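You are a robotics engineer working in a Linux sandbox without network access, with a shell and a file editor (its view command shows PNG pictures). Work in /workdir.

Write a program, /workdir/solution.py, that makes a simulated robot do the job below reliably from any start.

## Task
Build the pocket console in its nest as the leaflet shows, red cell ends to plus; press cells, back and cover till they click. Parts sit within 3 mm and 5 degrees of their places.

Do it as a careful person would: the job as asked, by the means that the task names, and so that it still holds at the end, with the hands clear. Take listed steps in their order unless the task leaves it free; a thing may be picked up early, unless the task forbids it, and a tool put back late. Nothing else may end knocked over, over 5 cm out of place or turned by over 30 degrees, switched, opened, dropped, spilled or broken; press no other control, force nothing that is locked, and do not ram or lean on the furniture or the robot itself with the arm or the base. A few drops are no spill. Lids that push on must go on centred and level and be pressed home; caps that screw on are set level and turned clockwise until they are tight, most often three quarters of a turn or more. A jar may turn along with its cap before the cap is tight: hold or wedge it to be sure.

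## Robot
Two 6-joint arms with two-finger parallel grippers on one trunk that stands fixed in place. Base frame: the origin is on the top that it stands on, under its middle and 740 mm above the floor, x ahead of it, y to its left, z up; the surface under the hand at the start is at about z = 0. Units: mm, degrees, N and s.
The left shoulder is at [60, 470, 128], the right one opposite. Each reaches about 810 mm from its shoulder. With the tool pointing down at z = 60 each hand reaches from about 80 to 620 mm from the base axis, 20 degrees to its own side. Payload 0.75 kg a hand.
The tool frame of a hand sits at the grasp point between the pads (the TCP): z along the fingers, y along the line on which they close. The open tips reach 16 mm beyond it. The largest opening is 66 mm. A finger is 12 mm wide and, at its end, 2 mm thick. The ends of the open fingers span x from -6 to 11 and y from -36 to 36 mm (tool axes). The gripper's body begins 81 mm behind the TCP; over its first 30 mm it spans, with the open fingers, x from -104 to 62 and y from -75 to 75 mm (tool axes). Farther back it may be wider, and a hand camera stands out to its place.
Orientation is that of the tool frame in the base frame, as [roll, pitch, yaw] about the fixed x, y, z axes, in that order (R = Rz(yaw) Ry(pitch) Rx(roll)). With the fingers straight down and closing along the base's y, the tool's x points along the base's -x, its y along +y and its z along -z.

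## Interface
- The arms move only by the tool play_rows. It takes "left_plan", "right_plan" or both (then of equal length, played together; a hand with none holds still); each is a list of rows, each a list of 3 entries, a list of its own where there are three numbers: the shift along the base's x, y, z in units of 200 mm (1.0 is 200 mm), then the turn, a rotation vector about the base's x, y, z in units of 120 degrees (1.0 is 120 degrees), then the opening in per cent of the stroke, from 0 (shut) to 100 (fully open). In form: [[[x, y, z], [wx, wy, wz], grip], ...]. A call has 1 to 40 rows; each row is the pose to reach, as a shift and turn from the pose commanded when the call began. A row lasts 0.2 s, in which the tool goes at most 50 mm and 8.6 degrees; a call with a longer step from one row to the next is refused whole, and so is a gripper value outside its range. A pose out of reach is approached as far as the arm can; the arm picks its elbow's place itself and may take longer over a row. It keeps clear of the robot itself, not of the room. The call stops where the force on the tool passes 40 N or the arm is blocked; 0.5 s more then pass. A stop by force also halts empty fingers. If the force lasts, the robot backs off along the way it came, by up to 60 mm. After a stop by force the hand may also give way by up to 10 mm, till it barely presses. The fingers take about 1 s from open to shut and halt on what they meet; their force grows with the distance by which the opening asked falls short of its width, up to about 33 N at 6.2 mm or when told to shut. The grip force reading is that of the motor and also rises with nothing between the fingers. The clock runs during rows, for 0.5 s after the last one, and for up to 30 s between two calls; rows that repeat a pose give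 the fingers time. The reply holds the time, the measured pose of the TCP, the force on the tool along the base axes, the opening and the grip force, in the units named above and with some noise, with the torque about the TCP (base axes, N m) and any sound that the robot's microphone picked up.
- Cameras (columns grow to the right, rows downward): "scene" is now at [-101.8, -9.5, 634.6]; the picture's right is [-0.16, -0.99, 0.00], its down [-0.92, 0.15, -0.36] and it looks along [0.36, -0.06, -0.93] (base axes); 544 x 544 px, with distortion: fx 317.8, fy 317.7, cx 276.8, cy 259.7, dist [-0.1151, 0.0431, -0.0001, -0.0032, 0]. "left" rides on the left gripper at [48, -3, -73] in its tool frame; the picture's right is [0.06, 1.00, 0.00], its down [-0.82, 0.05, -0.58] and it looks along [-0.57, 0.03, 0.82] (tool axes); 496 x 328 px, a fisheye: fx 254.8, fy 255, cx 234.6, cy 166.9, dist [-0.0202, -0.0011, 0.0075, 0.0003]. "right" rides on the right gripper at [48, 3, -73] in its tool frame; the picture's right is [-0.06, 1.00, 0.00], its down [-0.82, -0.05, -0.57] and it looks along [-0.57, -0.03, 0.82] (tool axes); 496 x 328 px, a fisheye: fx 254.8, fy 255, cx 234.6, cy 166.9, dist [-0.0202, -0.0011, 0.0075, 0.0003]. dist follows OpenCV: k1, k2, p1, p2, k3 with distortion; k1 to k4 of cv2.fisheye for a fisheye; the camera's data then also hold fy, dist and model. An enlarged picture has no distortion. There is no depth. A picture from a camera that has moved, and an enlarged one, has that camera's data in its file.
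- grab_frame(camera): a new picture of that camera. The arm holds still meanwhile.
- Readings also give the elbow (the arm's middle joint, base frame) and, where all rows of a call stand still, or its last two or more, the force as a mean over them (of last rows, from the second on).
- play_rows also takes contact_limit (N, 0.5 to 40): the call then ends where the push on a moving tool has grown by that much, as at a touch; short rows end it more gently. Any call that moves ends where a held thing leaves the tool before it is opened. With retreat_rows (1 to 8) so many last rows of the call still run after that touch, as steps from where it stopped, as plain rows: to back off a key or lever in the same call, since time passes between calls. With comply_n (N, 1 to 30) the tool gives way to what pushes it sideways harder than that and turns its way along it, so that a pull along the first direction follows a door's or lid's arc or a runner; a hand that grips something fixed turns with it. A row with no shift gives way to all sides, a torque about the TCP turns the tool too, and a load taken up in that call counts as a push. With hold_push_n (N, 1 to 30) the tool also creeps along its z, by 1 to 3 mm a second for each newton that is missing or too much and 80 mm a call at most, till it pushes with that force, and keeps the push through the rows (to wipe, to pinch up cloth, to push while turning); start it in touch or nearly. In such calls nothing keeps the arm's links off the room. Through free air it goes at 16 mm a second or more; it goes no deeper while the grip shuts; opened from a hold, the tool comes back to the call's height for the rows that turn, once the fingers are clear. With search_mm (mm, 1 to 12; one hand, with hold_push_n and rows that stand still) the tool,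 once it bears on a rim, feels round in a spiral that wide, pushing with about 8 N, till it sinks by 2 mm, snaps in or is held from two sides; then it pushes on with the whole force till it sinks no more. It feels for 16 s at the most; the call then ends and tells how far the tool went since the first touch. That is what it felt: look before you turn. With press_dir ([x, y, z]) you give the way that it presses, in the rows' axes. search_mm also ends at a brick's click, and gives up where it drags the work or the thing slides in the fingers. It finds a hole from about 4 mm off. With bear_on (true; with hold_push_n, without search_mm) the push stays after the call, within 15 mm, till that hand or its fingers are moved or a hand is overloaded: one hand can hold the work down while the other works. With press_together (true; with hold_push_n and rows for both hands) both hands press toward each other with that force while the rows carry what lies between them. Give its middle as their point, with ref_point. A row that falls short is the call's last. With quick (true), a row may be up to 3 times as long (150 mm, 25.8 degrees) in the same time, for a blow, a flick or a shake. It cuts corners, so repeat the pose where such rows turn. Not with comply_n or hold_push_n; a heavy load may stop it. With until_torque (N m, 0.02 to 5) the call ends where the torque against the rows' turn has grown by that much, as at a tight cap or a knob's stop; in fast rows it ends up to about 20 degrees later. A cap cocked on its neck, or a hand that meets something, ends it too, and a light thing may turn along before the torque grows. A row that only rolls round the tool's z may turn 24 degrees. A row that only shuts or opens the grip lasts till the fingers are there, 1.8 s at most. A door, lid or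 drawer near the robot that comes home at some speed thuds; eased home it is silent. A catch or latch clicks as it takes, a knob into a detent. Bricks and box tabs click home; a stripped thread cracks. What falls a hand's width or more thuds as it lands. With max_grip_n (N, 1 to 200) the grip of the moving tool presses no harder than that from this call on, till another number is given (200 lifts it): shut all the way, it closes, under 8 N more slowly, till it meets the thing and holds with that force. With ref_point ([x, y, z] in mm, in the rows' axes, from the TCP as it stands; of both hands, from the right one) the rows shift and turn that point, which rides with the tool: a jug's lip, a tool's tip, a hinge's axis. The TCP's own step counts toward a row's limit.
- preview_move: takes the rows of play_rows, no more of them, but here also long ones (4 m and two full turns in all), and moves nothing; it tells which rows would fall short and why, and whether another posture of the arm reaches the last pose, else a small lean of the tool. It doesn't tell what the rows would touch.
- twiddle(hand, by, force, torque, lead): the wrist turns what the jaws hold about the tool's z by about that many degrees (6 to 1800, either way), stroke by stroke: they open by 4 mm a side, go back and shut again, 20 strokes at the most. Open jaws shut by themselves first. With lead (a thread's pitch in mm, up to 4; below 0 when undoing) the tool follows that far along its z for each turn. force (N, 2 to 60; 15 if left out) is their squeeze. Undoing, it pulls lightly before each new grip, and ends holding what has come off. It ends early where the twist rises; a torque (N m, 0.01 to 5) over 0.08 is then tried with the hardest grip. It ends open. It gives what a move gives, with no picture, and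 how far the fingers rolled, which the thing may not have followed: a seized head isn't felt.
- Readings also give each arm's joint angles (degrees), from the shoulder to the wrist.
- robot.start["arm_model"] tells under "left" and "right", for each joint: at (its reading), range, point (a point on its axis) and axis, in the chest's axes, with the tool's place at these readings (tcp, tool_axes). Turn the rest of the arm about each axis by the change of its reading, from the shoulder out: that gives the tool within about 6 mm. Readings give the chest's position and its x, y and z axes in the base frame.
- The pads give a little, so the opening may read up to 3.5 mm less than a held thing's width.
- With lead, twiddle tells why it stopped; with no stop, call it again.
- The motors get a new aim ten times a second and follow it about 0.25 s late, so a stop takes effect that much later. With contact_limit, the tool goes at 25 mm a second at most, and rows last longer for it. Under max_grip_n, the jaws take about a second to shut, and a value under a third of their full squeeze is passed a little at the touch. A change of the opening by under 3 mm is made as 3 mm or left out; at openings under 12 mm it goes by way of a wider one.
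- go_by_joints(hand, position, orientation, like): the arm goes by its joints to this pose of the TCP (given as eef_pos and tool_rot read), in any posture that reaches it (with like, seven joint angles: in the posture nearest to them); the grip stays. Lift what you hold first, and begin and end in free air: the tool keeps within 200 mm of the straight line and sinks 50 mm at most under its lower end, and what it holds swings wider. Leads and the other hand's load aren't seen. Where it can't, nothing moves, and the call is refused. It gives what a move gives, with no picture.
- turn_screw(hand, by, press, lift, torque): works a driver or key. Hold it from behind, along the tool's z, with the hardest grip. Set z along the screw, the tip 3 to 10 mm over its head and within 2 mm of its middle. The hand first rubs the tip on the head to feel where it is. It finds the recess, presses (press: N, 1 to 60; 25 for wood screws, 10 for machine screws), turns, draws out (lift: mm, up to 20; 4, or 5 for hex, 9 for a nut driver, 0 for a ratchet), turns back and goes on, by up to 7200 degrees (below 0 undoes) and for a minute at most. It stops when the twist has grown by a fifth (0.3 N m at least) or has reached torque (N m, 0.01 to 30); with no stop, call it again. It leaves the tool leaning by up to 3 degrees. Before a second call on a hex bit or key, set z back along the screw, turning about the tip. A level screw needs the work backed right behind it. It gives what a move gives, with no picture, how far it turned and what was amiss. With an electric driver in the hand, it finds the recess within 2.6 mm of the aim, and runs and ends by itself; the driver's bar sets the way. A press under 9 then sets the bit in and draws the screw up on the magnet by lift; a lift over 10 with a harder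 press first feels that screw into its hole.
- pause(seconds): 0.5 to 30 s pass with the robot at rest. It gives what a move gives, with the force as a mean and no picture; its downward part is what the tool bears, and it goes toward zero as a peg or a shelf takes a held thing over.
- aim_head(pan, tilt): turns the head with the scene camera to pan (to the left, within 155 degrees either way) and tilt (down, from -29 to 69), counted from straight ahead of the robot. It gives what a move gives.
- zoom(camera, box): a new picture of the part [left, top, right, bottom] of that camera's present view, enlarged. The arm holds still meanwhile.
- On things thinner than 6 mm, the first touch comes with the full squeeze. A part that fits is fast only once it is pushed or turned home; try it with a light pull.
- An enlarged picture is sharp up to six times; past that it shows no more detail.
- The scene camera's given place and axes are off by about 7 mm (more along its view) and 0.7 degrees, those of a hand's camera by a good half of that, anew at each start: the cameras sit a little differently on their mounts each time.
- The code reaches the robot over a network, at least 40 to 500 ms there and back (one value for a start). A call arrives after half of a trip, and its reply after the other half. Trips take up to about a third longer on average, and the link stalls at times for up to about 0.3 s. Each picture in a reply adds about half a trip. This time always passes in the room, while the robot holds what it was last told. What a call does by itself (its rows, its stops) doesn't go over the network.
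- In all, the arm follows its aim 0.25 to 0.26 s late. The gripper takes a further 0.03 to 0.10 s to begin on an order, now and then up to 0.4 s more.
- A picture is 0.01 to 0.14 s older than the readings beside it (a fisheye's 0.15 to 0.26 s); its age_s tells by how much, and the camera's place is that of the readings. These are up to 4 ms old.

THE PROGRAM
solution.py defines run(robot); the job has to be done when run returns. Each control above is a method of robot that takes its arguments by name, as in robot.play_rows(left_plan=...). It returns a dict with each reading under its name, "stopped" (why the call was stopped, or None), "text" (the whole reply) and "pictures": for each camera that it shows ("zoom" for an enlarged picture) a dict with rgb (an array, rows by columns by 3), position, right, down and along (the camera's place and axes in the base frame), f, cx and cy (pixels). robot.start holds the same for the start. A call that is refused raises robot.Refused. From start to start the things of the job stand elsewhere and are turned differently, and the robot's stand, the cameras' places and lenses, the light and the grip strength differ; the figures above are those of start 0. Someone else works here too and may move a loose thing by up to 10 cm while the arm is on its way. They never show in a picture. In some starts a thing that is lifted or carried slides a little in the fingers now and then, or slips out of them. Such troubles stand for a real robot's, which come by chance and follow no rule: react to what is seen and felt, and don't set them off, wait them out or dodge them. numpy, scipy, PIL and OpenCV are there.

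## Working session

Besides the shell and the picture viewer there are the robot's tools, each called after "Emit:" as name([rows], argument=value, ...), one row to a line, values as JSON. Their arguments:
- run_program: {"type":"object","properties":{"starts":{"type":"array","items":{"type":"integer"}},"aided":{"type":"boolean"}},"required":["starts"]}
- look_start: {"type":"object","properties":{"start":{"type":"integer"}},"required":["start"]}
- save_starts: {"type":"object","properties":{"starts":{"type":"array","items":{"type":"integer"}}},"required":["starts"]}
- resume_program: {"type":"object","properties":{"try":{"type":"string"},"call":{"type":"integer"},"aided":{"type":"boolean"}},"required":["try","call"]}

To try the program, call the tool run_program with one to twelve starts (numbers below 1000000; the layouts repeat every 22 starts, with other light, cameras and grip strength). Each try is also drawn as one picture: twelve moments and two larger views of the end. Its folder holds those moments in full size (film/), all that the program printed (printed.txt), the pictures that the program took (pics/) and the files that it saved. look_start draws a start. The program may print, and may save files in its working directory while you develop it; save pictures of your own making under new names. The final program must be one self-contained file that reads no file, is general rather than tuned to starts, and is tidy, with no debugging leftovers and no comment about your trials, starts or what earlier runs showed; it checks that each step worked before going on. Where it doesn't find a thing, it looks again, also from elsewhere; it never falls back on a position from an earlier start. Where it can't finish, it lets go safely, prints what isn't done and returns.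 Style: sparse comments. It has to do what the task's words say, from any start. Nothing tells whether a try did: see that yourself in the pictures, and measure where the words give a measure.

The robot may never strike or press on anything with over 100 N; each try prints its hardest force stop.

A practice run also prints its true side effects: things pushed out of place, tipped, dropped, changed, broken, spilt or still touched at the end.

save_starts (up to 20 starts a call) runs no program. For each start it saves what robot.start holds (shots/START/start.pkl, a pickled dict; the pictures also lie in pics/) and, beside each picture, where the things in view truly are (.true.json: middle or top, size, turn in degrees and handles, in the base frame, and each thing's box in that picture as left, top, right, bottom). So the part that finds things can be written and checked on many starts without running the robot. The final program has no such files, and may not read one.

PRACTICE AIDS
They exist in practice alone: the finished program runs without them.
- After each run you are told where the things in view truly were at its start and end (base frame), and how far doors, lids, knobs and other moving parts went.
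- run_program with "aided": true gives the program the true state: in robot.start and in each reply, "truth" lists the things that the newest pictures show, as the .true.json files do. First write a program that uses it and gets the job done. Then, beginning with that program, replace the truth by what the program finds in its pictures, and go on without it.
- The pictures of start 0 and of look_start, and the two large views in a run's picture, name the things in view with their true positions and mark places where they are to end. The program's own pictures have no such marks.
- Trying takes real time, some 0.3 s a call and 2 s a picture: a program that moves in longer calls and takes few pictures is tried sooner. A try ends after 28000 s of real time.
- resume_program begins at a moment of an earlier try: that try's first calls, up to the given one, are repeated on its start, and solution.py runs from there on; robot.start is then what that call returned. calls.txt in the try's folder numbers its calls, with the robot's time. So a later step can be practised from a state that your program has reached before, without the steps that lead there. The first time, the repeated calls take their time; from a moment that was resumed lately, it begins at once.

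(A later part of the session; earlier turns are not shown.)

```bash
cd /workdir && cat src/g_bench.py src/h_parts.py
```

```text
# ---------------------------------------------------------------- the things on the bench

class Fixture:
    """A tray, or the face in its nest; the calibration keeps its place."""

    def __init__(self, name, calibration, shape, under=None):
        self.name, self.calibration, self.shape, self.under = name, calibration, shape, under

    @staticmethod
    def posed(place):
        return shift(*place[:3]) @ turn(z=place[3])

    @property
    def T(self):
        return self.posed(self.calibration.of(self))


class Part:
    """A loose part; it is on a fixture, another part or a hand, or on nothing while its place is unknown.

    It goes from its home on a tray to its seat on a base, and meets that seat's rim at the entry height.
    turns is the order of its symmetry about z, and axis the one that it is round about, if any.
    pitch is the hand's lean at which its camera sees enough of the part, and drop the last bit that it slides in by itself.
    One that clicks home may stand proud by so much till it is pressed. spare is how far the jaws may open to let it go.
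    """

    def __init__(self, name, shape, tray, home, base, seat, entry, grips, presses=(), turns=1, axis=None, pitch=0,
                 squeeze=24.0, drop=0.0, proud=0.0, spare=12):
        self.name, self.shape, self.tray, self.base, self.seat, self.entry = name, shape, tray, base, seat, entry
        self.grips, self.presses, self.turns, self.axis = grips, presses, turns, axis
        self.pitch, self.squeeze, self.drop, self.proud, self.spare = pitch, squeeze, drop, proud, spare
        self.on, self.local = (None, None) if home is None else (tray, shift(*home))
        self.home, self.known, self.pressed, self.misses = self.local, home is not None, False, []
        self.points = np.vstack([skin(solid, max(1.2, shape.size / 25)) for solid in shape.solids])

    @property
    def T(self):
        return self.on.T @ self.local

    @property
    def middle(self):
        return apply(self.T, self.shape.middle)

    def put(self, on, T):
        self.on, self.local = on, inv(on.T) @ T

    def like(self, T, other):
        """Of the poses that look the same as T, the one turned most like the other."""
        if self.axis is not None:
            return pose(T[:3, 3], between(other[:3, self.axis], T[:3, self.axis]) @ other[:3, :3])
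        return max((T @ turn(z=360 * k / self.turns) for k in range(self.turns)),
                   key=lambda same: np.trace(same[:3, :3].T @ other[:3, :3]))


class Grip:
    """Jaws closing to a width on a band at a height, their ends reaching past it by the bite; or from end to end."""

    def __init__(self, width, height, bite=0.0, sides=range(0, 360, 15), endwise=False, y=0.0):
        self.width, self.bite, self.sides, self.endwise, self.centre = width, bite, sides, endwise, (0, y, height)

    def hand(self, side, pitch=0.0):
        tip = turn(x=np.sign(pitch) * 90) if self.endwise else turn(y=pitch)
        return shift(*self.centre) @ turn(z=side) @ tip @ shift(z=-self.bite) @ DOWN

    def pitches(self):
        sizes = np.array([90] if self.endwise else [0, 10, 20, 26, 32, 38, 45, 60, 75, 90, 105, 120, 135, 142, 150])
        return np.unique([sizes, -sizes])


def parts_list(face, keys, boards):
    """The parts in the leaflet's order."""
    across_x, across_y = (-90, 90), (0, 180)
    key_grips = [Grip(12.6, 8.5, 1.6), Grip(12.6, 9.6, 1.4), Grip(12.6, 6.6, 1.2), Grip(11, 5.5, 1.5, endwise=True)]
    board = Part("board", board_shape(), boards, (2, 0, 14.4), face, shift(z=33.3), 3.9,
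                 [Grip(48, 0.8, 1.7, across_x, y=y) for y in (0, 45, -45)], spare=2)
    back = Part("back", back_shape(), boards, (76, 0, 4), face, shift(z=WALL), 3,
                [Grip(57.8, 10, 2, across_x, y=y) for y in (0, 53, -53)],
                [Grip(49, 16.6, 0, across_x), Grip(40, 16.6, 0, across_x, y=45), Grip(40, 16.6, 0, across_x, y=-45)],
                turns=2, proud=2.5)
    return [
        Part("speaker", speaker_shape(), keys, None, face, shift(-16, 47, FLOOR), 2.6,
             [Grip(12, 6.7, 1.3), Grip(18, 2.4, 1.3), Grip(8.1, 4, 1.5, endwise=True)], axis=2),
        Part("screen", screen_shape(), keys, (52, 46, 10), face, shift(z=FLOOR), 3.8,
             [Grip(49.5, 4.2, 1.7, across_y), Grip(39.5, 4.2, 1.7, across_x)]),
        Part("teal key", round_key_shape(TEAL), keys, None, face, shift(9, 42, 16.8), 5.3, key_grips, axis=2, drop=2),
        Part("orange key", round_key_shape(ORANGE), keys, None, face, shift(1, 57, 16.8), 5.3, key_grips, axis=2, drop=2),
        Part("cross key", cross_key_shape(), keys, None, face, shift(-3, -50, 16.95), 5.2,
             [Grip(25, 9.4, 1.5), Grip(25, 8.2, 1.6), Grip(11, 5.5, 1.5, endwise=True)], turns=4, pitch=-20, drop=1),
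        *[Part(name, shoulder_key_shape(), keys, (-50.5, home, 10), face, shift(27.55, seat, FLOOR), 9.9,
               [Grip(7.75, 6.5, 1.7, across_x), Grip(9.4, 4.7, 1.5, across_x, endwise=True)])
          for name, home, seat in (("left shoulder key", 34, 52), ("right shoulder key", -30, -52))],
        Part("oval pad", oval_pad_shape(), keys, (-2, -58, 10), face, shift(5, 49.5, 25.3) @ turn(z=28.07), 2.6,
             [Grip(14.7, 4.9, 1.4, across_x)], turns=2, squeeze=10),
        Part("round pad", round_pad_shape(), keys, (54, -60, 10), face, shift(-3, -50, 24.9), 2.8,
             [Grip(25.1, 5, 1.1)], turns=4, squeeze=10),
        board,
        *[Part(name, cell_shape(), boards, (home, -46, 14.2), board, shift(seat, 0, 7.3), 8.5,
               [Grip(10, 0, 2.0, across_x)], [Grip(14, 5, 0, across_y)], axis=1, proud=4.5)
          for name, home, seat in (("far cell", -56, 13), ("near cell", -88, -13))],
        back,
        Part("cover", cover_shape(), boards, (-72, 46, 11.6), back, shift(z=13.7), 3.1,
             [Grip(46.4, 5.7, 1.3, across_x), Grip(56.2, 5.7, 1.3, across_y)], [Grip(20, 7, 0, across_x)], turns=2, proud=2)]


GOOD = 0.62
YAWS = np.array([0, 30, -30, 60, -60, 90, -90, 120, -120, 150, -150, 180])


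def vantage(point, distance, yaw, slant):
    """The hand's pose whose camera sees a point over the fingers, slant degrees from the upright."""
    T = turn(z=yaw) @ turn(y=20 - slant) @ DOWN
    seen = np.array([44, 0, -88]) + rot([0, -20, 0]) @ [0, 0, distance]
    return pose(point - T[:3, :3] @ seen, T[:3, :3])


class Bench:
    """What stands where, and how to get a hand there and look at it."""

    def __init__(self, robot):
        self.robot, self.calibration = robot, Calibration()
        self.head = Head(robot, self.calibration)
        self.face = Fixture("face", self.calibration, face_shape(), nest_shape())
        self.keys = Fixture("key tray", self.calibration, key_tray_shape())
        self.boards = Fixture("board tray", self.calibration, board_tray_shape())
        self.left = Arm(robot, "left", self.calibration, self.boards)
        self.right = self.busy = Arm(robot, "right", self.calibration, self.keys)
        self.fixtures, self.parts = [], parts_list(self.face, self.keys, self.boards)

    def bodies(self, *without):
        known = [part for part in self.parts if self.ground(part) is not None]
        return ([TABLE, FEET] + [(fixture.under, fixture.T) for fixture in self.fixtures if fixture.under]
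                + [(thing.shape, thing.T) for thing in self.fixtures + known if thing not in without])

    def ground(self, thing):
        """The fixture or hand that a thing rests on in the end."""
        while isinstance(thing, Part):
            thing = thing.on
        return thing if isinstance(thing, Arm) or thing in self.fixtures else None

    def nearest(self, point):
        return min(self.fixtures, key=lambda f: (f.under or f.shape).clearance(apply(inv(f.T), [point]), 400))

    def level(self, point, *without):
        """The height of what lies under a point."""
        return 200 - cast(self.bodies(*without), np.r_[point[:2], 200], np.array([[0, 0, -1.0]]))[0][0]

    def clearance(self, points, bodies, within=4.0):
        return min(shape.clearance(apply(inv(T), points), within) for shape, T in bodies)

    def room_for(self, hand, width, bodies):
        """The gap that the fingers keep; the hand's bulk must keep 8 mm more."""
        fingers, bulk = hand_points(width)
        return min(self.clearance(apply(hand, fingers), bodies),
                   self.clearance(apply(hand, bulk), bodies + [POST_AND_LEAFLET], 12) - 8)

    # ---- moving

    def way(self, arm, T, *onward):
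        """Joint readings that lead to a pose over the top of whatever stands between, if one can go on from there."""
        points = np.vstack(hand_points(round(arm.width)) + ((apply(arm.load.local, arm.load.points),) if arm.load else ()))
        a, b = arm.T[:2, 3], T[:2, 3]
        line = np.linspace(a, b, 2 + int(np.linalg.norm(b - a) / 15))
        reach, top = 45 + (arm.load.shape.size if arm.load else 0), 13.0
        for shape, P in self.bodies(arm.load)[2:]:
            near = cdist(apply(P, shape.middles)[:, :2], line).min(1) < shape.radii + reach
            top = max([top] + [apply(P, np.r_[s.low, s.high])[:, 2].max() for s, n in zip(shape.solids, near) if n])
        aisle = [arm.above(pose([215, P[1, 3], 0], P[:3, :3]), 160) for P in (arm.T, T)]
        for floor, via in ((0, []), (70, []), (110, []), (160, []), (110, aisle[:1]), (110, aisle), (110, [arm.stand_by])):
            rises = [max(0.0, top + 8 - apply(P, points)[:, 2].min(), floor - P[2, 3]) for P in (arm.T, T)]
            up, over = ([arm.above(P, rise)] * int(rise > 1) for P, rise in zip((arm.T, T), rises))
            with suppress(NoWay):
                path = arm.route(up + via + over + [T])
                rooms = [self.room_for(arm.posed(q=q), round(arm.width), [TABLE, FEET]) for q in [arm.q] + path]
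                if min(rooms) > min(rooms[0], rooms[-1], 2) - 1 and arm.can_follow(path + arm.route(onward, path[-1])):
                    return path
        return None

    def travel(self, arm, T):
        path = self.way(arm, T)
        if path is None:
            raise NoWay(f"the {arm.name} hand has no way to {np.round(T[:3, 3])}")
        arm.follow(path)
        if arm.lost:
            arm.regain()

    def park(self, arm):
        if np.linalg.norm(gap(arm.T, arm.stand_by)) > 30:
            self.travel(arm, arm.stand_by)

    def take_turn(self, arm):
        self.park(self.left if arm is self.right else self.right)
        self.busy = arm
        if not arm.calibrated:
            self.calibrate(arm)

    def view_from(self, arm, point, distance, yaws, slant):
        """Goes to the first of the vantages that is free and in easy reach, and tells its yaw."""
        bodies = self.bodies(arm.load)
        for further in (0, 30, 60, 100):
            for yaw in yaws:
                T = vantage(point, distance + further, yaw, slant)
                q = arm.solve(T)
                if q is not None and arm.leeway(q) > 8 and self.room_for(T, round(arm.width), bodies) > 3.9:
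                    with suppress(NoWay):
                        self.travel(arm, T)
                        return yaw
        raise NoWay(f"the {arm.name} hand has no view of {np.round(point)}")

    # ---- fixtures

    def around(self, *without):
        bodies = self.bodies(*without)
        return lambda view: bodies + view.own

    def hunt(self, view, fixture, reach):
        """Fits a fixture that may be well off its expected place."""
        others, shape, best = self.around(fixture)(view), fixture.shape, Fit(fixture.T)
        sight, wide = unit(view.T[:3, 3] - fixture.T[:3, 3]), (20, 20, 20, 5, 5, 5)
        for depth in (0, 8, -8, 16, -16):
            T = slide(view, shape, shift(*depth * sight) @ fixture.T, others, reach, (-6, -3, 0, 3, 6))[0]
            for span in (6, 3):
                moved = [(s, T @ inv(fixture.T) @ P) for s, P in others[2:-len(view.own) or None]]
                found = fit([view], shape, T, moved + view.own + [(TABLE[0], T)], span, wide)
                T = found.T
            best = max(best, found, key=lambda f: f.score * min(1, f.count / 60))
        return best

    def survey(self, eye, fixture, views=None, centre=None):
        """Measures a fixture, and with it the eye's own errors; tells whether it was made out."""
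        views = views or [eye.picture()]
        doubt, found = self.calibration.doubt(eye, fixture), Fit(fixture.T)
        if doubt < 2:
            found = fit(views, fixture.shape, fixture.T, self.around(fixture), 1.5, (2, 2, 1.5, 1, 1, 1), centre=centre)
        if found.score < GOOD + 0.08:
            found = max(found, self.hunt(views[0], fixture, np.clip(3 * doubt, 10, 40)), key=lambda f: f.score)
        if found.score < GOOD or found.count < 40:
            return False
        if np.linalg.norm(gap(found.T, fixture.T)[:2]) > 2.5 + 4 * doubt:
            self.calibration.enter(fixture, self.calibration.of(fixture), [20, 20, 0.3, 10])
        self.calibration.observe(eye, fixture, found)
        return True

    def overview(self, fixture):
        return self.head.picture(fixture.T[:3, 3] + [0, 0, 10], 1.15 * fixture.shape.size + 25)

    def find_fixture(self, fixture):
        """Searches the head's picture for a fixture."""
        if fixture in self.fixtures:
            self.fixtures.remove(fixture)
        group = [(shape, np.eye(4)) for shape in (fixture.shape, fixture.under) if shape]
        group += [(part.shape, part.local) for part in self.parts if part.on is fixture]
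        sheet = Sheet(self.head.picture(), self.bodies(), np.array([160, 0, 10.0]), (180, 430), 3.0)
        self.fixtures.append(fixture)
        merit, yaw = sheet.merit(group, np.arange(-60, 61, 4))
        for spot in sheet.peaks(merit, fixture.shape.size, 3):
            self.calibration.enter(fixture, [*sheet.points[spot][:2], 0, yaw[spot]], [12, 12, 0.7, 3])
            if self.survey(self.head, fixture, [self.overview(fixture)]):
                return
        self.fixtures.remove(fixture)
        raise Trouble(f"the {fixture.name} was not found")

    def look_round(self):
        """Lets the head check that the fixtures stand where they are thought to."""
        self.park(self.left)
        self.park(self.right)
        for fixture in (self.face, self.keys, self.boards):
            if fixture not in self.fixtures or not self.survey(self.head, fixture, [self.overview(fixture)]):
                self.find_fixture(fixture)

    def calibrate(self, arm):
        inward = -np.sign(arm.base[1])
        self.park(arm)
        arm.find_fingers()
        for fixture, distance, yaw, slant in ((arm.tray, 220, 0, 20), (arm.tray, 190, 90 * inward, 40),
                                              (self.face, 180, 90 * inward, 15), (self.face, 170, 0, 30)):
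            for attempt in range(3):
                self.view_from(arm, fixture.T[:3, 3], distance + 25 * attempt, yaw + YAWS, slant)
                if self.survey(arm, fixture):
                    break
                if attempt:
                    self.look_round()
            else:
                raise Trouble(f"the {arm.name} hand could not measure the {fixture.name}")
        arm.calibrated = True


# ---------------------------------------------------------------- finding and measuring parts

class Finder(Bench):
    def arm_for(self, part, point):
        own, other = (self.left, self.right) if part.tray is self.boards else (self.right, self.left)
        return own if np.linalg.norm((point - own.base)[:2]) < 595 else other

    def glance(self, arm, point):
        """Checks the hand against the fixture next to a point; tells whether that was made out."""
        fixture = self.nearest(point)
        found = fit([arm.picture()], fixture.shape, fixture.T, self.around(fixture), 2.0, (2, 2, 1.5, 1, 1, 1),
                    centre=apply(inv(fixture.T), point))
        seen = found.score > GOOD - 0.1 and found.count > 40
        if seen:
            self.calibration.observe(arm, fixture, found)
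        return seen

    def colours(self, view, part, middle, half, pitch):
        """A view laid out round a point, and how much each spot in it looks like the part."""
        sheet = Sheet(view, self.around(part)(view) + [POST_AND_LEAFLET], middle, (half, half), pitch)
        yaws = [0] if part.axis == 2 or part.turns == 4 else np.arange(0, 360 / part.turns, 10)
        return sheet, sheet.merit([(part.shape, shift(*-part.shape.middle))], yaws)[0]

    def spots(self, view, part, middle, half, pitch, count):
        sheet, merit = self.colours(view, part, middle, half, pitch)
        return [(merit[k], sheet.points[k]) for k in sheet.peaks(merit, part.shape.size + 3, count) if merit[k] > 0.1]

    def candidates(self, part, last):
        """Places where a part may be: near its last, as the head sees the bench, and as the hands do."""
        if last is not None:
            yield last
        origin, seen = part.tray.T[:3, 3] if last is None else last, []
        fixtures = sorted(self.fixtures, key=lambda fixture: np.linalg.norm(fixture.T[:3, 3] - origin))
        self.look_round()
        for fixture in fixtures:
            middle = fixture.T[:3, 3] + [0, 0, 20 if fixture is self.face else 10]
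            seen += self.spots(self.head.picture(middle, 170), part, middle, 160, 1.2, 3)
        reach = 130 if last is None else 40
        seen.sort(key=lambda spot: 0.003 * max(0.0, np.linalg.norm(spot[1] - origin) - reach) - spot[0])
        yield from [point for _, point in seen[:5]]
        for fixture, (x, y) in product(fixtures, ((0, 0), (-60, -60), (60, -60), (60, 60), (-60, 60))):
            middle = fixture.T[:3, 3] + [x, y, 10]
            arm = self.arm_for(part, middle)
            with suppress(NoWay):
                self.take_turn(arm)
                self.view_from(arm, middle, 220, YAWS + (180 if x < 0 else 0), 20)
                yield from [point for _, point in self.spots(arm.picture(), part, middle, 110, 1.0, 1)]

    def study(self, part, point):
        """Looks at a place from several sides, and takes note of the part if it is there."""
        arm, size = self.arm_for(part, point), part.shape.size
        self.take_turn(arm)
        arm.set_opening(66)
        relief = Relief(self.bodies(part), point, part)
        places, chance = relief.places(point)
        views, yaws, votes = [], [], 0
        for slant in (15, 50, 50):
            order = sorted(YAWS, key=lambda yaw: -min([100] + [abs(wrap(yaw - other)) for other in yaws[1:]]))
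            yaws.append(self.view_from(arm, point, 100 + 2 * size, order, slant))
            self.glance(arm, point)
            half = 2 * size + (14 if views else 30)
            views.append(arm.picture(point, half))
            sheet, merit = self.colours(views[-1], part, point, half, size / 14)
            votes = votes + sheet.behind(np.maximum(merit, 0), places) * chance
            point = places[votes.argmax()]
            if votes.max() < 0.04:
                return False
        found = recognise(views, relief, point, self.around(part))
        T = found.T
        sunk = self.clearance(apply(T, part.points), [(self.face.shape, self.face.T)]) < -1.5
        if found.score < GOOD - 0.04 or found.count < 80 or sunk:
            return False
        if part.axis == 1:
            T = part.like(T, turn(z=np.degrees(np.arctan2(-T[0, 1], T[1, 1]))))
        part.put(self.nearest(point), self.settled(part, T))
        part.known = True
        return True

    def settled(self, part, T):
        """The pose set right on the ground, if it is nearly so."""
        middle = apply(T, part.shape.middle)
        flat = shift(*middle) @ pose(R=between(T[:3, 2], [0, 0, 1.0])) @ shift(*-middle) @ T
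        height = flat[2, 3] - self.level(middle, part)
        return shift(z=-height) @ flat if lean(T) < 3.5 and abs(height) < 0.8 else T

    def locate(self, part):
        last, empty = part.middle if self.ground(part) is not None else None, []
        part.on = None
        for point in self.candidates(part, last):
            if all(np.linalg.norm((point - other)[:2]) > 12 for other in empty):
                with suppress(Trouble):
                    if self.study(part, point):
                        return
                    empty.append(point)
        raise Trouble(f"the {part.name} was not found")

    def close_up(self, arm, part):
        return arm.picture(part.middle, part.shape.size + 9) if part.shape.size < 50 else arm.picture()

    def measure(self, view, part, spread, prior=None, axes=np.eye(3)):
        """The pose of a part that is about where it is thought to be; None if it is not made out there."""
        def refine(T):
            return fit([view], part.shape, T, around, 1.5, spread, part.T if prior is None else prior, axes)

        around = self.around(part)
        best = refine(part.T)
        if best.score < GOOD + 0.12:
            best = max(best, refine(slide(view, part.shape, part.T, around(view), 5.0, (-6, 0, 6))[0]), key=lambda f: f.score)
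        if part.pitch:
            best = max([best] + [refine(best.T @ turn(z=spin)) for spin in (-16, -8, 8, 16)], key=lambda f: f.evidence)
        return part.like(best.T, part.T) if best.score > GOOD - 0.1 and best.count > 15 else None
```

```bash
cd /workdir && cat src/i_plan.py src/j_job.py
```

```text
# ---------------------------------------------------------------- handling

def cramp(room):
    """A cost that rises as the fingers' room shrinks."""
    return 4.0 / (min(room, 3.0) + 1.2) - 0.95


class Planner(Finder):
    def reachable(self, arm, hand, leeway=10.0):
        readings = [arm.solve(T) for T in (hand, hand @ shift(z=-25))]
        return all(q is not None and arm.leeway(q) > leeway for q in readings)

    def swing(self, arm, hand):
        """A small cost for hands that are tilted, turned far from the arm's own direction, or close to its foot."""
        q = arm.solve(hand)
        return (0.02 * slant(hand) + 0.002 * abs(q[5]) + 0.01 * max(0.0, abs(q[5]) - 140)
                + 0.06 * max(0.0, 15 - arm.leeway(q)))

    def seating(self, arm, part, hold, width):
        """The cost and pose, on its base, of the best way to seat a part that is held so; or None."""
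        best, bodies = None, self.bodies(part)
        if abs(hold[0, 3]) > 25 or part.pitch and abs(np.degrees(np.arcsin(hold[0, 2])) - part.pitch) > 7:
            return None
        for spin in np.arange(0, 360, 15 if part.axis == 2 else 360 / part.turns):
            seat = part.seat @ turn(z=spin)
            hand = shift(z=0.5 + part.drop) @ part.base.T @ seat @ inv(hold)
            if slant(hand) < 29 and self.reachable(arm, hand):
                tight, wide = (self.room_for(hand, round(width) + spare, bodies) for spare in (3, 7))
                cost = self.swing(arm, hand) + cramp(max(tight, -1)) + 0.3 * cramp(max(wide, -0.5))
                if tight > -0.3 and (best is None or cost < best[0]):
                    best = cost, seat
        return best

    def floor_room(self, part, tray):
        """A function that tells how much room a part would have at a spot on a tray's floor."""
        raised = [(shape, T) for shape, T in self.bodies(part)[2:] if shape is not tray.shape]
        raised.append((Shape([solid for solid in tray.shape.solids if solid.middle[2] > 4]), tray.T))
        ball = np.vstack([np.c_[circle(0, 0, part.shape.size + 1, 12), np.full(12, 3.0)], [0, 0, 3]])
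        return lambda spot: self.clearance(ball + spot, raised, 8.0)

    def ledges(self, tray, room):
        """Points on the upper edges of a tray's walls and stands that have free floor before them, with the way to it."""
        found = []
        for solid in tray.shape.solids:
            if 9 < solid.high[0, 2] < 11:
                for a, b in zip(solid.high, np.roll(solid.high, -1, 0)):
                    out, count = unit(np.cross(b - a, [0, 0, 1])), int(np.linalg.norm(b - a) / 15)
                    out *= np.sign(out @ (a - solid.middle))
                    for point in np.linspace(a, b, 2 * count + 1)[1::2]:
                        floor = np.r_[(point + 14 * out)[:2], 4]
                        if np.all(np.abs(floor[:2]) < tray.shape.solids[0].high[:, :2].max(0)) and room(apply(tray.T, floor)) > 2:
                            found.append((apply(tray.T, point), tray.T[:3, :3] @ out))
        return found

    def propped(self, R, point, out):
        """The speaker's pose, on its side, with the magnet's end on a ledge; let go of, it topples onto its face."""
        R = turn(z=np.degrees(np.arctan2(-out[1], -out[0]) - np.arctan2(R[1, 2], R[0, 2]))) @ R
        axis = R[:3, 2]
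        end = 8 * axis + 6 * unit(axis * axis[2] - [0, 0, 1])
        return shift(*point - 1.7 * out - end + [0, 0, 1.7 * max(0.0, axis[2])]) @ R

    def resting(self, arm, part, hold, width):
        """The pose in which to let go of a held part on the hand's tray so that it ends most nearly upright; or None."""
        bodies, tray = self.bodies(part), arm.tray
        if part.home is not None and part.tray is tray:
            home = part.like(tray.T @ part.home, part.T)
            if slant(home @ inv(hold)) < 50 and self.reachable(arm, home @ inv(hold)):
                return home
        room = self.floor_room(part, tray)
        spots = sorted(apply(tray.T, lattice([0, 0, 4.0], (72, 72), 6.0).reshape(-1, 3)),
                       key=lambda spot: 0.02 * np.linalg.norm(spot - tray.T[:3, 3] - [20, 40, 0]) - room(spot))[:3]
        lacking = rotvec(pose(R=between(hold[:3, 2], [0, 0, -1.0])))
        for allowed in (50, 44, 38, 30, 20, 10, 0):
            R = DOWN @ pose(R=rot(lacking * min(1.0, allowed / max(np.linalg.norm(lacking), 1e-6)))) @ pose(R=hold[:3, :3])
            if part.name == "speaker" and 62 < lean(R) < 125:
                poses = [self.propped(R, *ledge) for ledge in self.ledges(tray, room)]
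            else:
                low = [*apply(R, part.shape.middle)[:2], apply(R, part.points)[:, 2].min()]
                poses = [shift(*spot) @ turn(z=yaw) @ shift(*np.negative(low)) @ R for spot in spots for yaw in YAWS]
            options = []
            for T in poses:
                hand = T @ inv(hold)
                if self.reachable(arm, hand):
                    gaps = self.room_for(hand, round(width) + 4, bodies)
                    if gaps > 0.3:
                        options.append((self.swing(arm, hand) + cramp(gaps), T))
            if options:
                return min(options, key=lambda option: option[0])[1]
        return None

    def prospect(self, arm, part, hold, width):
        """What a hold will cost once the part is lifted, and whether the part has to be laid down again."""
        seating = self.seating(arm, part, hold, width)
        if seating or lean(part.T) < 60:
            return (seating[0], False) if seating else (0.0, True)
        rest = self.resting(arm, part, hold, width)
        return 0.06 * (180 if rest is None else lean(rest)), True

    def choose_grasp(self, arm, part):
        """The grip, the hand's pose on the part and the opening that serve best."""
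        bodies, options, best = self.bodies(part), [], None
        for rank, grip in enumerate(part.grips):
            for pitch in grip.pitches():
                fingers = apply(grip.hand(grip.sides[0], pitch), hand_points(grip.width + 1.0)[0])
                if part.shape.clearance(fingers, 1.0) < 0:
                    continue
                amiss = abs(pitch - part.pitch)
                detours = ((amiss > (5 if part.pitch else 27)) + 0.6 * (abs(pitch) > 62) + 0.6 * (abs(pitch) > 92)
                           + grip.endwise + (grip.centre[1] != 0))
                for side in grip.sides:
                    hand = part.T @ grip.hand(side, pitch)
                    if slant(hand) < 52:
                        options.append((0.3 * rank + 0.03 * amiss + 0.02 * slant(hand) + 4 * detours, grip, side, pitch))
        prospects = {}
        for least, grip, side, pitch in sorted(options, key=lambda option: option[0]):
            if best and least + 0.4 > best[0]:
                break
            local = grip.hand(side, pitch)
            hand = part.T @ local
            if not self.reachable(arm, hand, -2):
                continue
            room, spare = max((self.room_for(hand, round(grip.width) + spare, bodies) * spare / 8, spare) for spare in (8, 4))
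            if room < -0.8:
                continue
            key = grip, pitch, side if part.axis != 2 else 0
            if key not in prospects:
                prospects[key] = self.prospect(arm, part, inv(local), grip.width)
            later, detour = prospects[key]
            cost = least + self.swing(arm, hand) - 0.02 * slant(hand) + cramp(room) + later + 4 * (detour and least < 4)
            cost += 8 * (room < -0.3) + sum(np.linalg.norm(gap(hand, other)) < 20 for other in part.misses)
            if (best is None or cost < best[0]) and self.way(arm, hand @ shift(z=-24), hand):
                best = cost, grip, local, round(grip.width) + spare
        if best is None:
            raise Trouble(f"there is no way to take hold of the {part.name}")
        return best[1:]


# ---------------------------------------------------------------- the job

TRIES, FLUSH = 8, 1.8


class Builder(Planner):
    def pick(self, arm, part):
        def hand(back):
            return part.T @ local @ shift(z=-back)

        part.known = False
        grip, local, opening = self.choose_grasp(arm, part)
        arm.opening = min(66, opening + 14 * (self.room_for(hand(24), opening + 14, self.bodies(part)) > 2))
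        self.travel(arm, hand(24))
        self.glance(arm, part.middle)
        found = self.measure(self.close_up(arm, part), part, (6, 6, 0.25, 1, 1, 6))
        if found is None:
            raise Trouble(f"the {part.name} is not where it was")
        part.put(part.on, found)
        part.misses.append(hand(0))
        arm.opening = min(66, opening)
        arm.move(hand(13))
        arm.align(hand(0), 1.0)
        arm.creep(hand(6), (0.6, 1.5), 5.0)
        if arm.guide(hand(0), pace=2.0) > 1.0:
            raise Trouble(f"the fingers did not get round the {part.name}")
        arm.squeeze = part.squeeze
        arm.set_opening(0)
        if not -4 < arm.width - grip.width < 2:
            arm.set_opening(opening)
            raise Trouble(f"the {part.name} was not gripped")
        part.put(arm, part.T)
        part.local[1, 3] -= apply(part.local, grip.centre)[1]
        part.misses.pop()
        arm.load, arm.span, arm.hold = part, grip.width, part.local
        self.look_in_hand(arm)
        arm.guide(shift(z=5) @ arm.T, 5, 2.5)
        arm.move(shift(z=17) @ arm.T)

    def look_in_hand(self, arm):
        """Measures the load; it is taken to sit as deep in the fingers as before, unless it has clearly slid."""
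        part, axes = arm.load, arm.T[:3, :3]
        if arm.width < arm.span - 4.5:
            raise Trouble(f"the {part.name} has slipped out")
        view, centre = self.close_up(arm, part), shift(*part.shape.middle)
        free = self.measure(view, part, (3, 0.6, 3, 3, 12, 6), None, axes)
        if free is None:
            return False
        part.put(arm, free)
        slid = gap(arm.hold @ centre, part.local @ centre)
        if abs(slid[2]) > (2.6 if part.axis == 1 else 1.3) or abs(slid[4]) > 7:
            arm.hold = part.local
        firm = self.measure(view, part, (3, 0.4, 0.2, 2, 2, 6), arm.T @ arm.hold, axes)
        part.put(arm, free if firm is None else firm)
        return True

    def let_go(self, arm, on):
        part, arm.load = arm.load, None
        part.put(on, part.T)
        bodies, span = self.bodies(part), round(arm.span)
        spare = next((spare for spare in (12, 9, 7, 5) if self.room_for(arm.T, span + spare, bodies) > 0.3), 3)
        arm.set_opening(span + min(spare, part.spare))
        if span + 2.5 < arm.width < arm.opening - 1.5:  # wedged between two walls
            arm.set_opening(arm.width - 2)
        arm.creep(arm.T @ shift(z=-7), (1.0, 2.5), 2.0, 8)
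        arm.move(arm.T @ shift(z=-18))

    def set_down(self, arm):
        part = arm.load
        for _ in range(2):
            rest = self.resting(arm, part, part.local, arm.span)
            if rest is None:
                raise Trouble(f"there is no place to lay the {part.name} down")
            self.travel(arm, shift(z=16) @ rest @ inv(part.local))
            if self.glance(arm, rest[:3, 3]):
                break
            self.look_round()
        else:
            raise Trouble(f"the {arm.tray.name} is not made out")
        arm.move(shift(z=7) @ rest @ inv(part.local))
        arm.guide(rest @ inv(part.local), 1.0, 2.0)
        self.let_go(arm, arm.tray)

    def sight_base(self, arm, part):
        base = part.base
        seen = self.glance(arm, apply(base.T, part.seat[:3, 3]))
        if isinstance(base, Part):
            found = self.measure(self.close_up(arm, base), base, (1.5, 1.5, 0.3, 0.5, 0.5, 1))
            seen = found is not None
            if seen:
                base.put(base.on, found)
        if not seen:
            raise Trouble(f"the {base.name} is not made out")

    def seat(self, arm, seat):
        """Lowers the held part into its seat and lets go of it."""
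        def hand(up):
            return shift(z=up) @ part.base.T @ seat @ inv(part.local)

        part = arm.load
        large, rim = part.shape.size > 60, part.entry
        for side in (-55, 55) if large else (0,):
            self.travel(arm, shift(side) @ hand(rim + 14))
            self.sight_base(arm, part)
        self.look_in_hand(arm)
        self.travel(arm, hand(rim + 7))
        for peck in range(7):
            aside = turn(z=137 * peck) @ [0.5 * (peck > 1), 0, 0, 1]
            arm.align(hand(0), min(1.0, 20 / part.shape.size))
            arm.creep(hand(rim + 3), (0.7, 1.0))
            if part.name != "board":  # it hides the whole face
                self.sight_base(arm, part)
            if not self.look_in_hand(arm):
                raise Trouble(f"the {part.name} is not made out in the hand")
            arm.align(hand(0), min(1.5, 30 / part.shape.size))
            arm.creep(shift(*aside[:3]) @ hand(rim + 2), (0.25, 0.8))
            left = part.drop + arm.guide(shift(*aside[:3]) @ hand(part.drop), rim - 0.8 - part.drop)
            if left < np.clip(rim - 2, 1.2, 2.5) + part.drop / 2 + part.proud:
                return self.let_go(arm, part.base)
            arm.guide(hand(max(left, rim) + 2.5), max(left, rim) + 2.5, 2.0)
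        raise Trouble(f"the {part.name} does not go into its seat")

    def inspect(self, arm, part):
        """Looks at a part's seat from two sides, and tells how far the part is off to the side and how high it stands."""
        middle, views = apply(part.base.T @ part.seat, part.shape.middle), []
        arm.opening = 66
        for slant in (10, 40):
            order = sorted(YAWS, key=lambda yaw: abs(wrap(yaw - heading(arm.T @ DOWN))))
            self.view_from(arm, middle, 105 + 1.3 * part.shape.size, order, slant)
            self.glance(arm, middle)
            views.append(arm.picture(middle, part.shape.size + 8))
        goal, centre = part.base.T @ part.seat, shift(*part.shape.middle)
        found = max((fit(views, part.shape, T, self.around(part), 2.0, (3, 3, 3, 6, 6, 0.1 if part.pitch else 6), slack=0.1)
                     for T in (part.T, part.like(goal, part.T), shift(z=1.5) @ part.like(goal, part.T))),
                    key=lambda f: f.evidence)
        part.known = found.score > GOOD - 0.1
        if not part.known:
            return np.inf, np.inf
        part.put(part.base, part.like(found.T, part.T))
        miss = gap(goal @ centre, part.like(found.T, goal) @ centre)
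        return np.linalg.norm(miss[:2]), max(miss[2], np.linalg.norm(miss[3:]) * max(1.0, part.shape.size / 40) / 3)

    def press(self, arm, part):
        """Presses firmly on a part with the fingertips, and harder till it clicks."""
        part.pressed = True
        for grip in part.presses:
            hands = [part.T @ grip.hand(side) for side in grip.sides]
            hand = min(hands, key=lambda T: self.swing(arm, T) if self.reachable(arm, T, -2) else np.inf)
            arm.opening = grip.width
            self.travel(arm, shift(z=10) @ hand)
            arm.creep(shift(z=2.5) @ hand, (0.6, 1.0))
            arm.guide(shift(z=-part.proud - 1) @ hand, 8)
            spot = arm.T
            with suppress(Trouble):  # the robot's own stop on force ends the hardest press
                for count in range(12):
                    if (count < 3 or not arm.clicked) and np.linalg.norm(arm.left(spot)[:2]) < 3:
                        arm.push()
            arm.move(shift(z=20) @ arm.T)
            if arm.clicked:
                return

    def recover(self):
        """Gets the hand that was at work clear after a mishap, and lays down what it still holds."""
        arm, part = self.busy, self.busy.load
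        arm.send([arm.command] * 3)
        if part and arm.width < arm.span - 4.5:
            arm.load, middle = None, part.middle
            fall = middle[2] - self.level(middle, part) - part.shape.middle[2]
            part.put(self.nearest(middle), shift(z=-fall) @ part.T)
        if arm.T[2, 3] < 90:
            arm.move(arm.above(arm.T, 25) if arm.load else arm.above(arm.T @ shift(z=-12), 15))
        if arm.lost:
            arm.regain()
        if arm.load:
            self.set_down(arm)

    def attempt(self, part):
        """Takes a part a step nearer to being fitted; tells whether it is."""
        def placed():
            return aside < (1.5 if part.presses else 2.0) and high < FLUSH + part.proud

        if not part.known:
            self.locate(part)
        arm = self.arm_for(part, part.middle)
        self.take_turn(arm)
        near = np.linalg.norm(gap(part.base.T @ part.seat, part.T)[:3]) < 7
        aside, high = self.inspect(arm, part) if near else (np.inf, np.inf)
        arm.clicked &= near and bool(part.presses)
        if part.known and not arm.clicked and (part.pressed or not placed()):
            self.pick(arm, part)
            seating = self.look_in_hand(arm) and self.seating(arm, part, part.local, arm.span)
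            if not seating:
                return self.set_down(arm)
            part.pressed = arm.clicked = False
            self.seat(arm, seating[1])
            aside, high = self.inspect(arm, part)
        if not part.presses:
            return placed()
        if part.known and (high > FLUSH - 0.3 if arm.clicked else placed()):
            self.press(arm, part)
            aside, high = self.inspect(arm, part)
        return arm.clicked and max(aside, high) < 3.3

    def fit_in(self, part):
        reason, upset = f"the {part.name} does not stay in its seat", False
        for _ in range(TRIES):
            try:
                if upset:
                    self.recover()
                    self.look_round()
                upset = False
                if self.attempt(part):
                    return
            except Trouble as trouble:
                reason, upset = str(trouble), True
        raise Trouble(reason)

    def take_stock(self):
        for fixture in (self.face, self.keys, self.boards):
            self.find_fixture(fixture)
        for part in reversed(self.parts):
            if not part.known:
                with suppress(Trouble):
                    self.locate(part)

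    def absorb(self, *parts):
        """From now on these parts count as one piece with the face."""
        poses = {part: inv(self.face.T) @ part.T for part in parts}
        self.face.shape = Shape(self.face.shape.solids
                                + [solid.moved(T) for part, T in poses.items() for solid in part.shape.solids])
        for part in self.parts:
            if part in poses:
                part.on = None
            elif part.base in poses:
                part.base, part.seat = self.face, poses[part.base] @ part.seat

    def finish(self, part):
        self.left.clicked = self.right.clicked = False
        self.fit_in(part)
        if part.name == "near cell":
            self.absorb(part.base, *[cell for cell in self.parts if cell.base is part.base])
        if part.name == "back":
            part.local = nudge(part.seat, gap(part.seat, part.like(part.local, part.seat)) * [1, 1, 0, 0, 0, 1])
            self.absorb(part)

    def withdraw(self):
        for _ in range(3):
            with suppress(Trouble):
                if self.busy.load or self.busy.T[2, 3] < 90:
                    self.recover()
                self.park(self.left)
                return self.park(self.right)


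def run(robot):
    builder = Builder(robot)
    todo = list(builder.parts)
    try:
        builder.take_stock()
        while todo:
            builder.finish(todo[0])
            todo.pop(0)
    except Trouble as trouble:
        print(f"Stopped because {trouble}. Not fitted: {', '.join(part.name for part in todo)}.")
    builder.withdraw()
```

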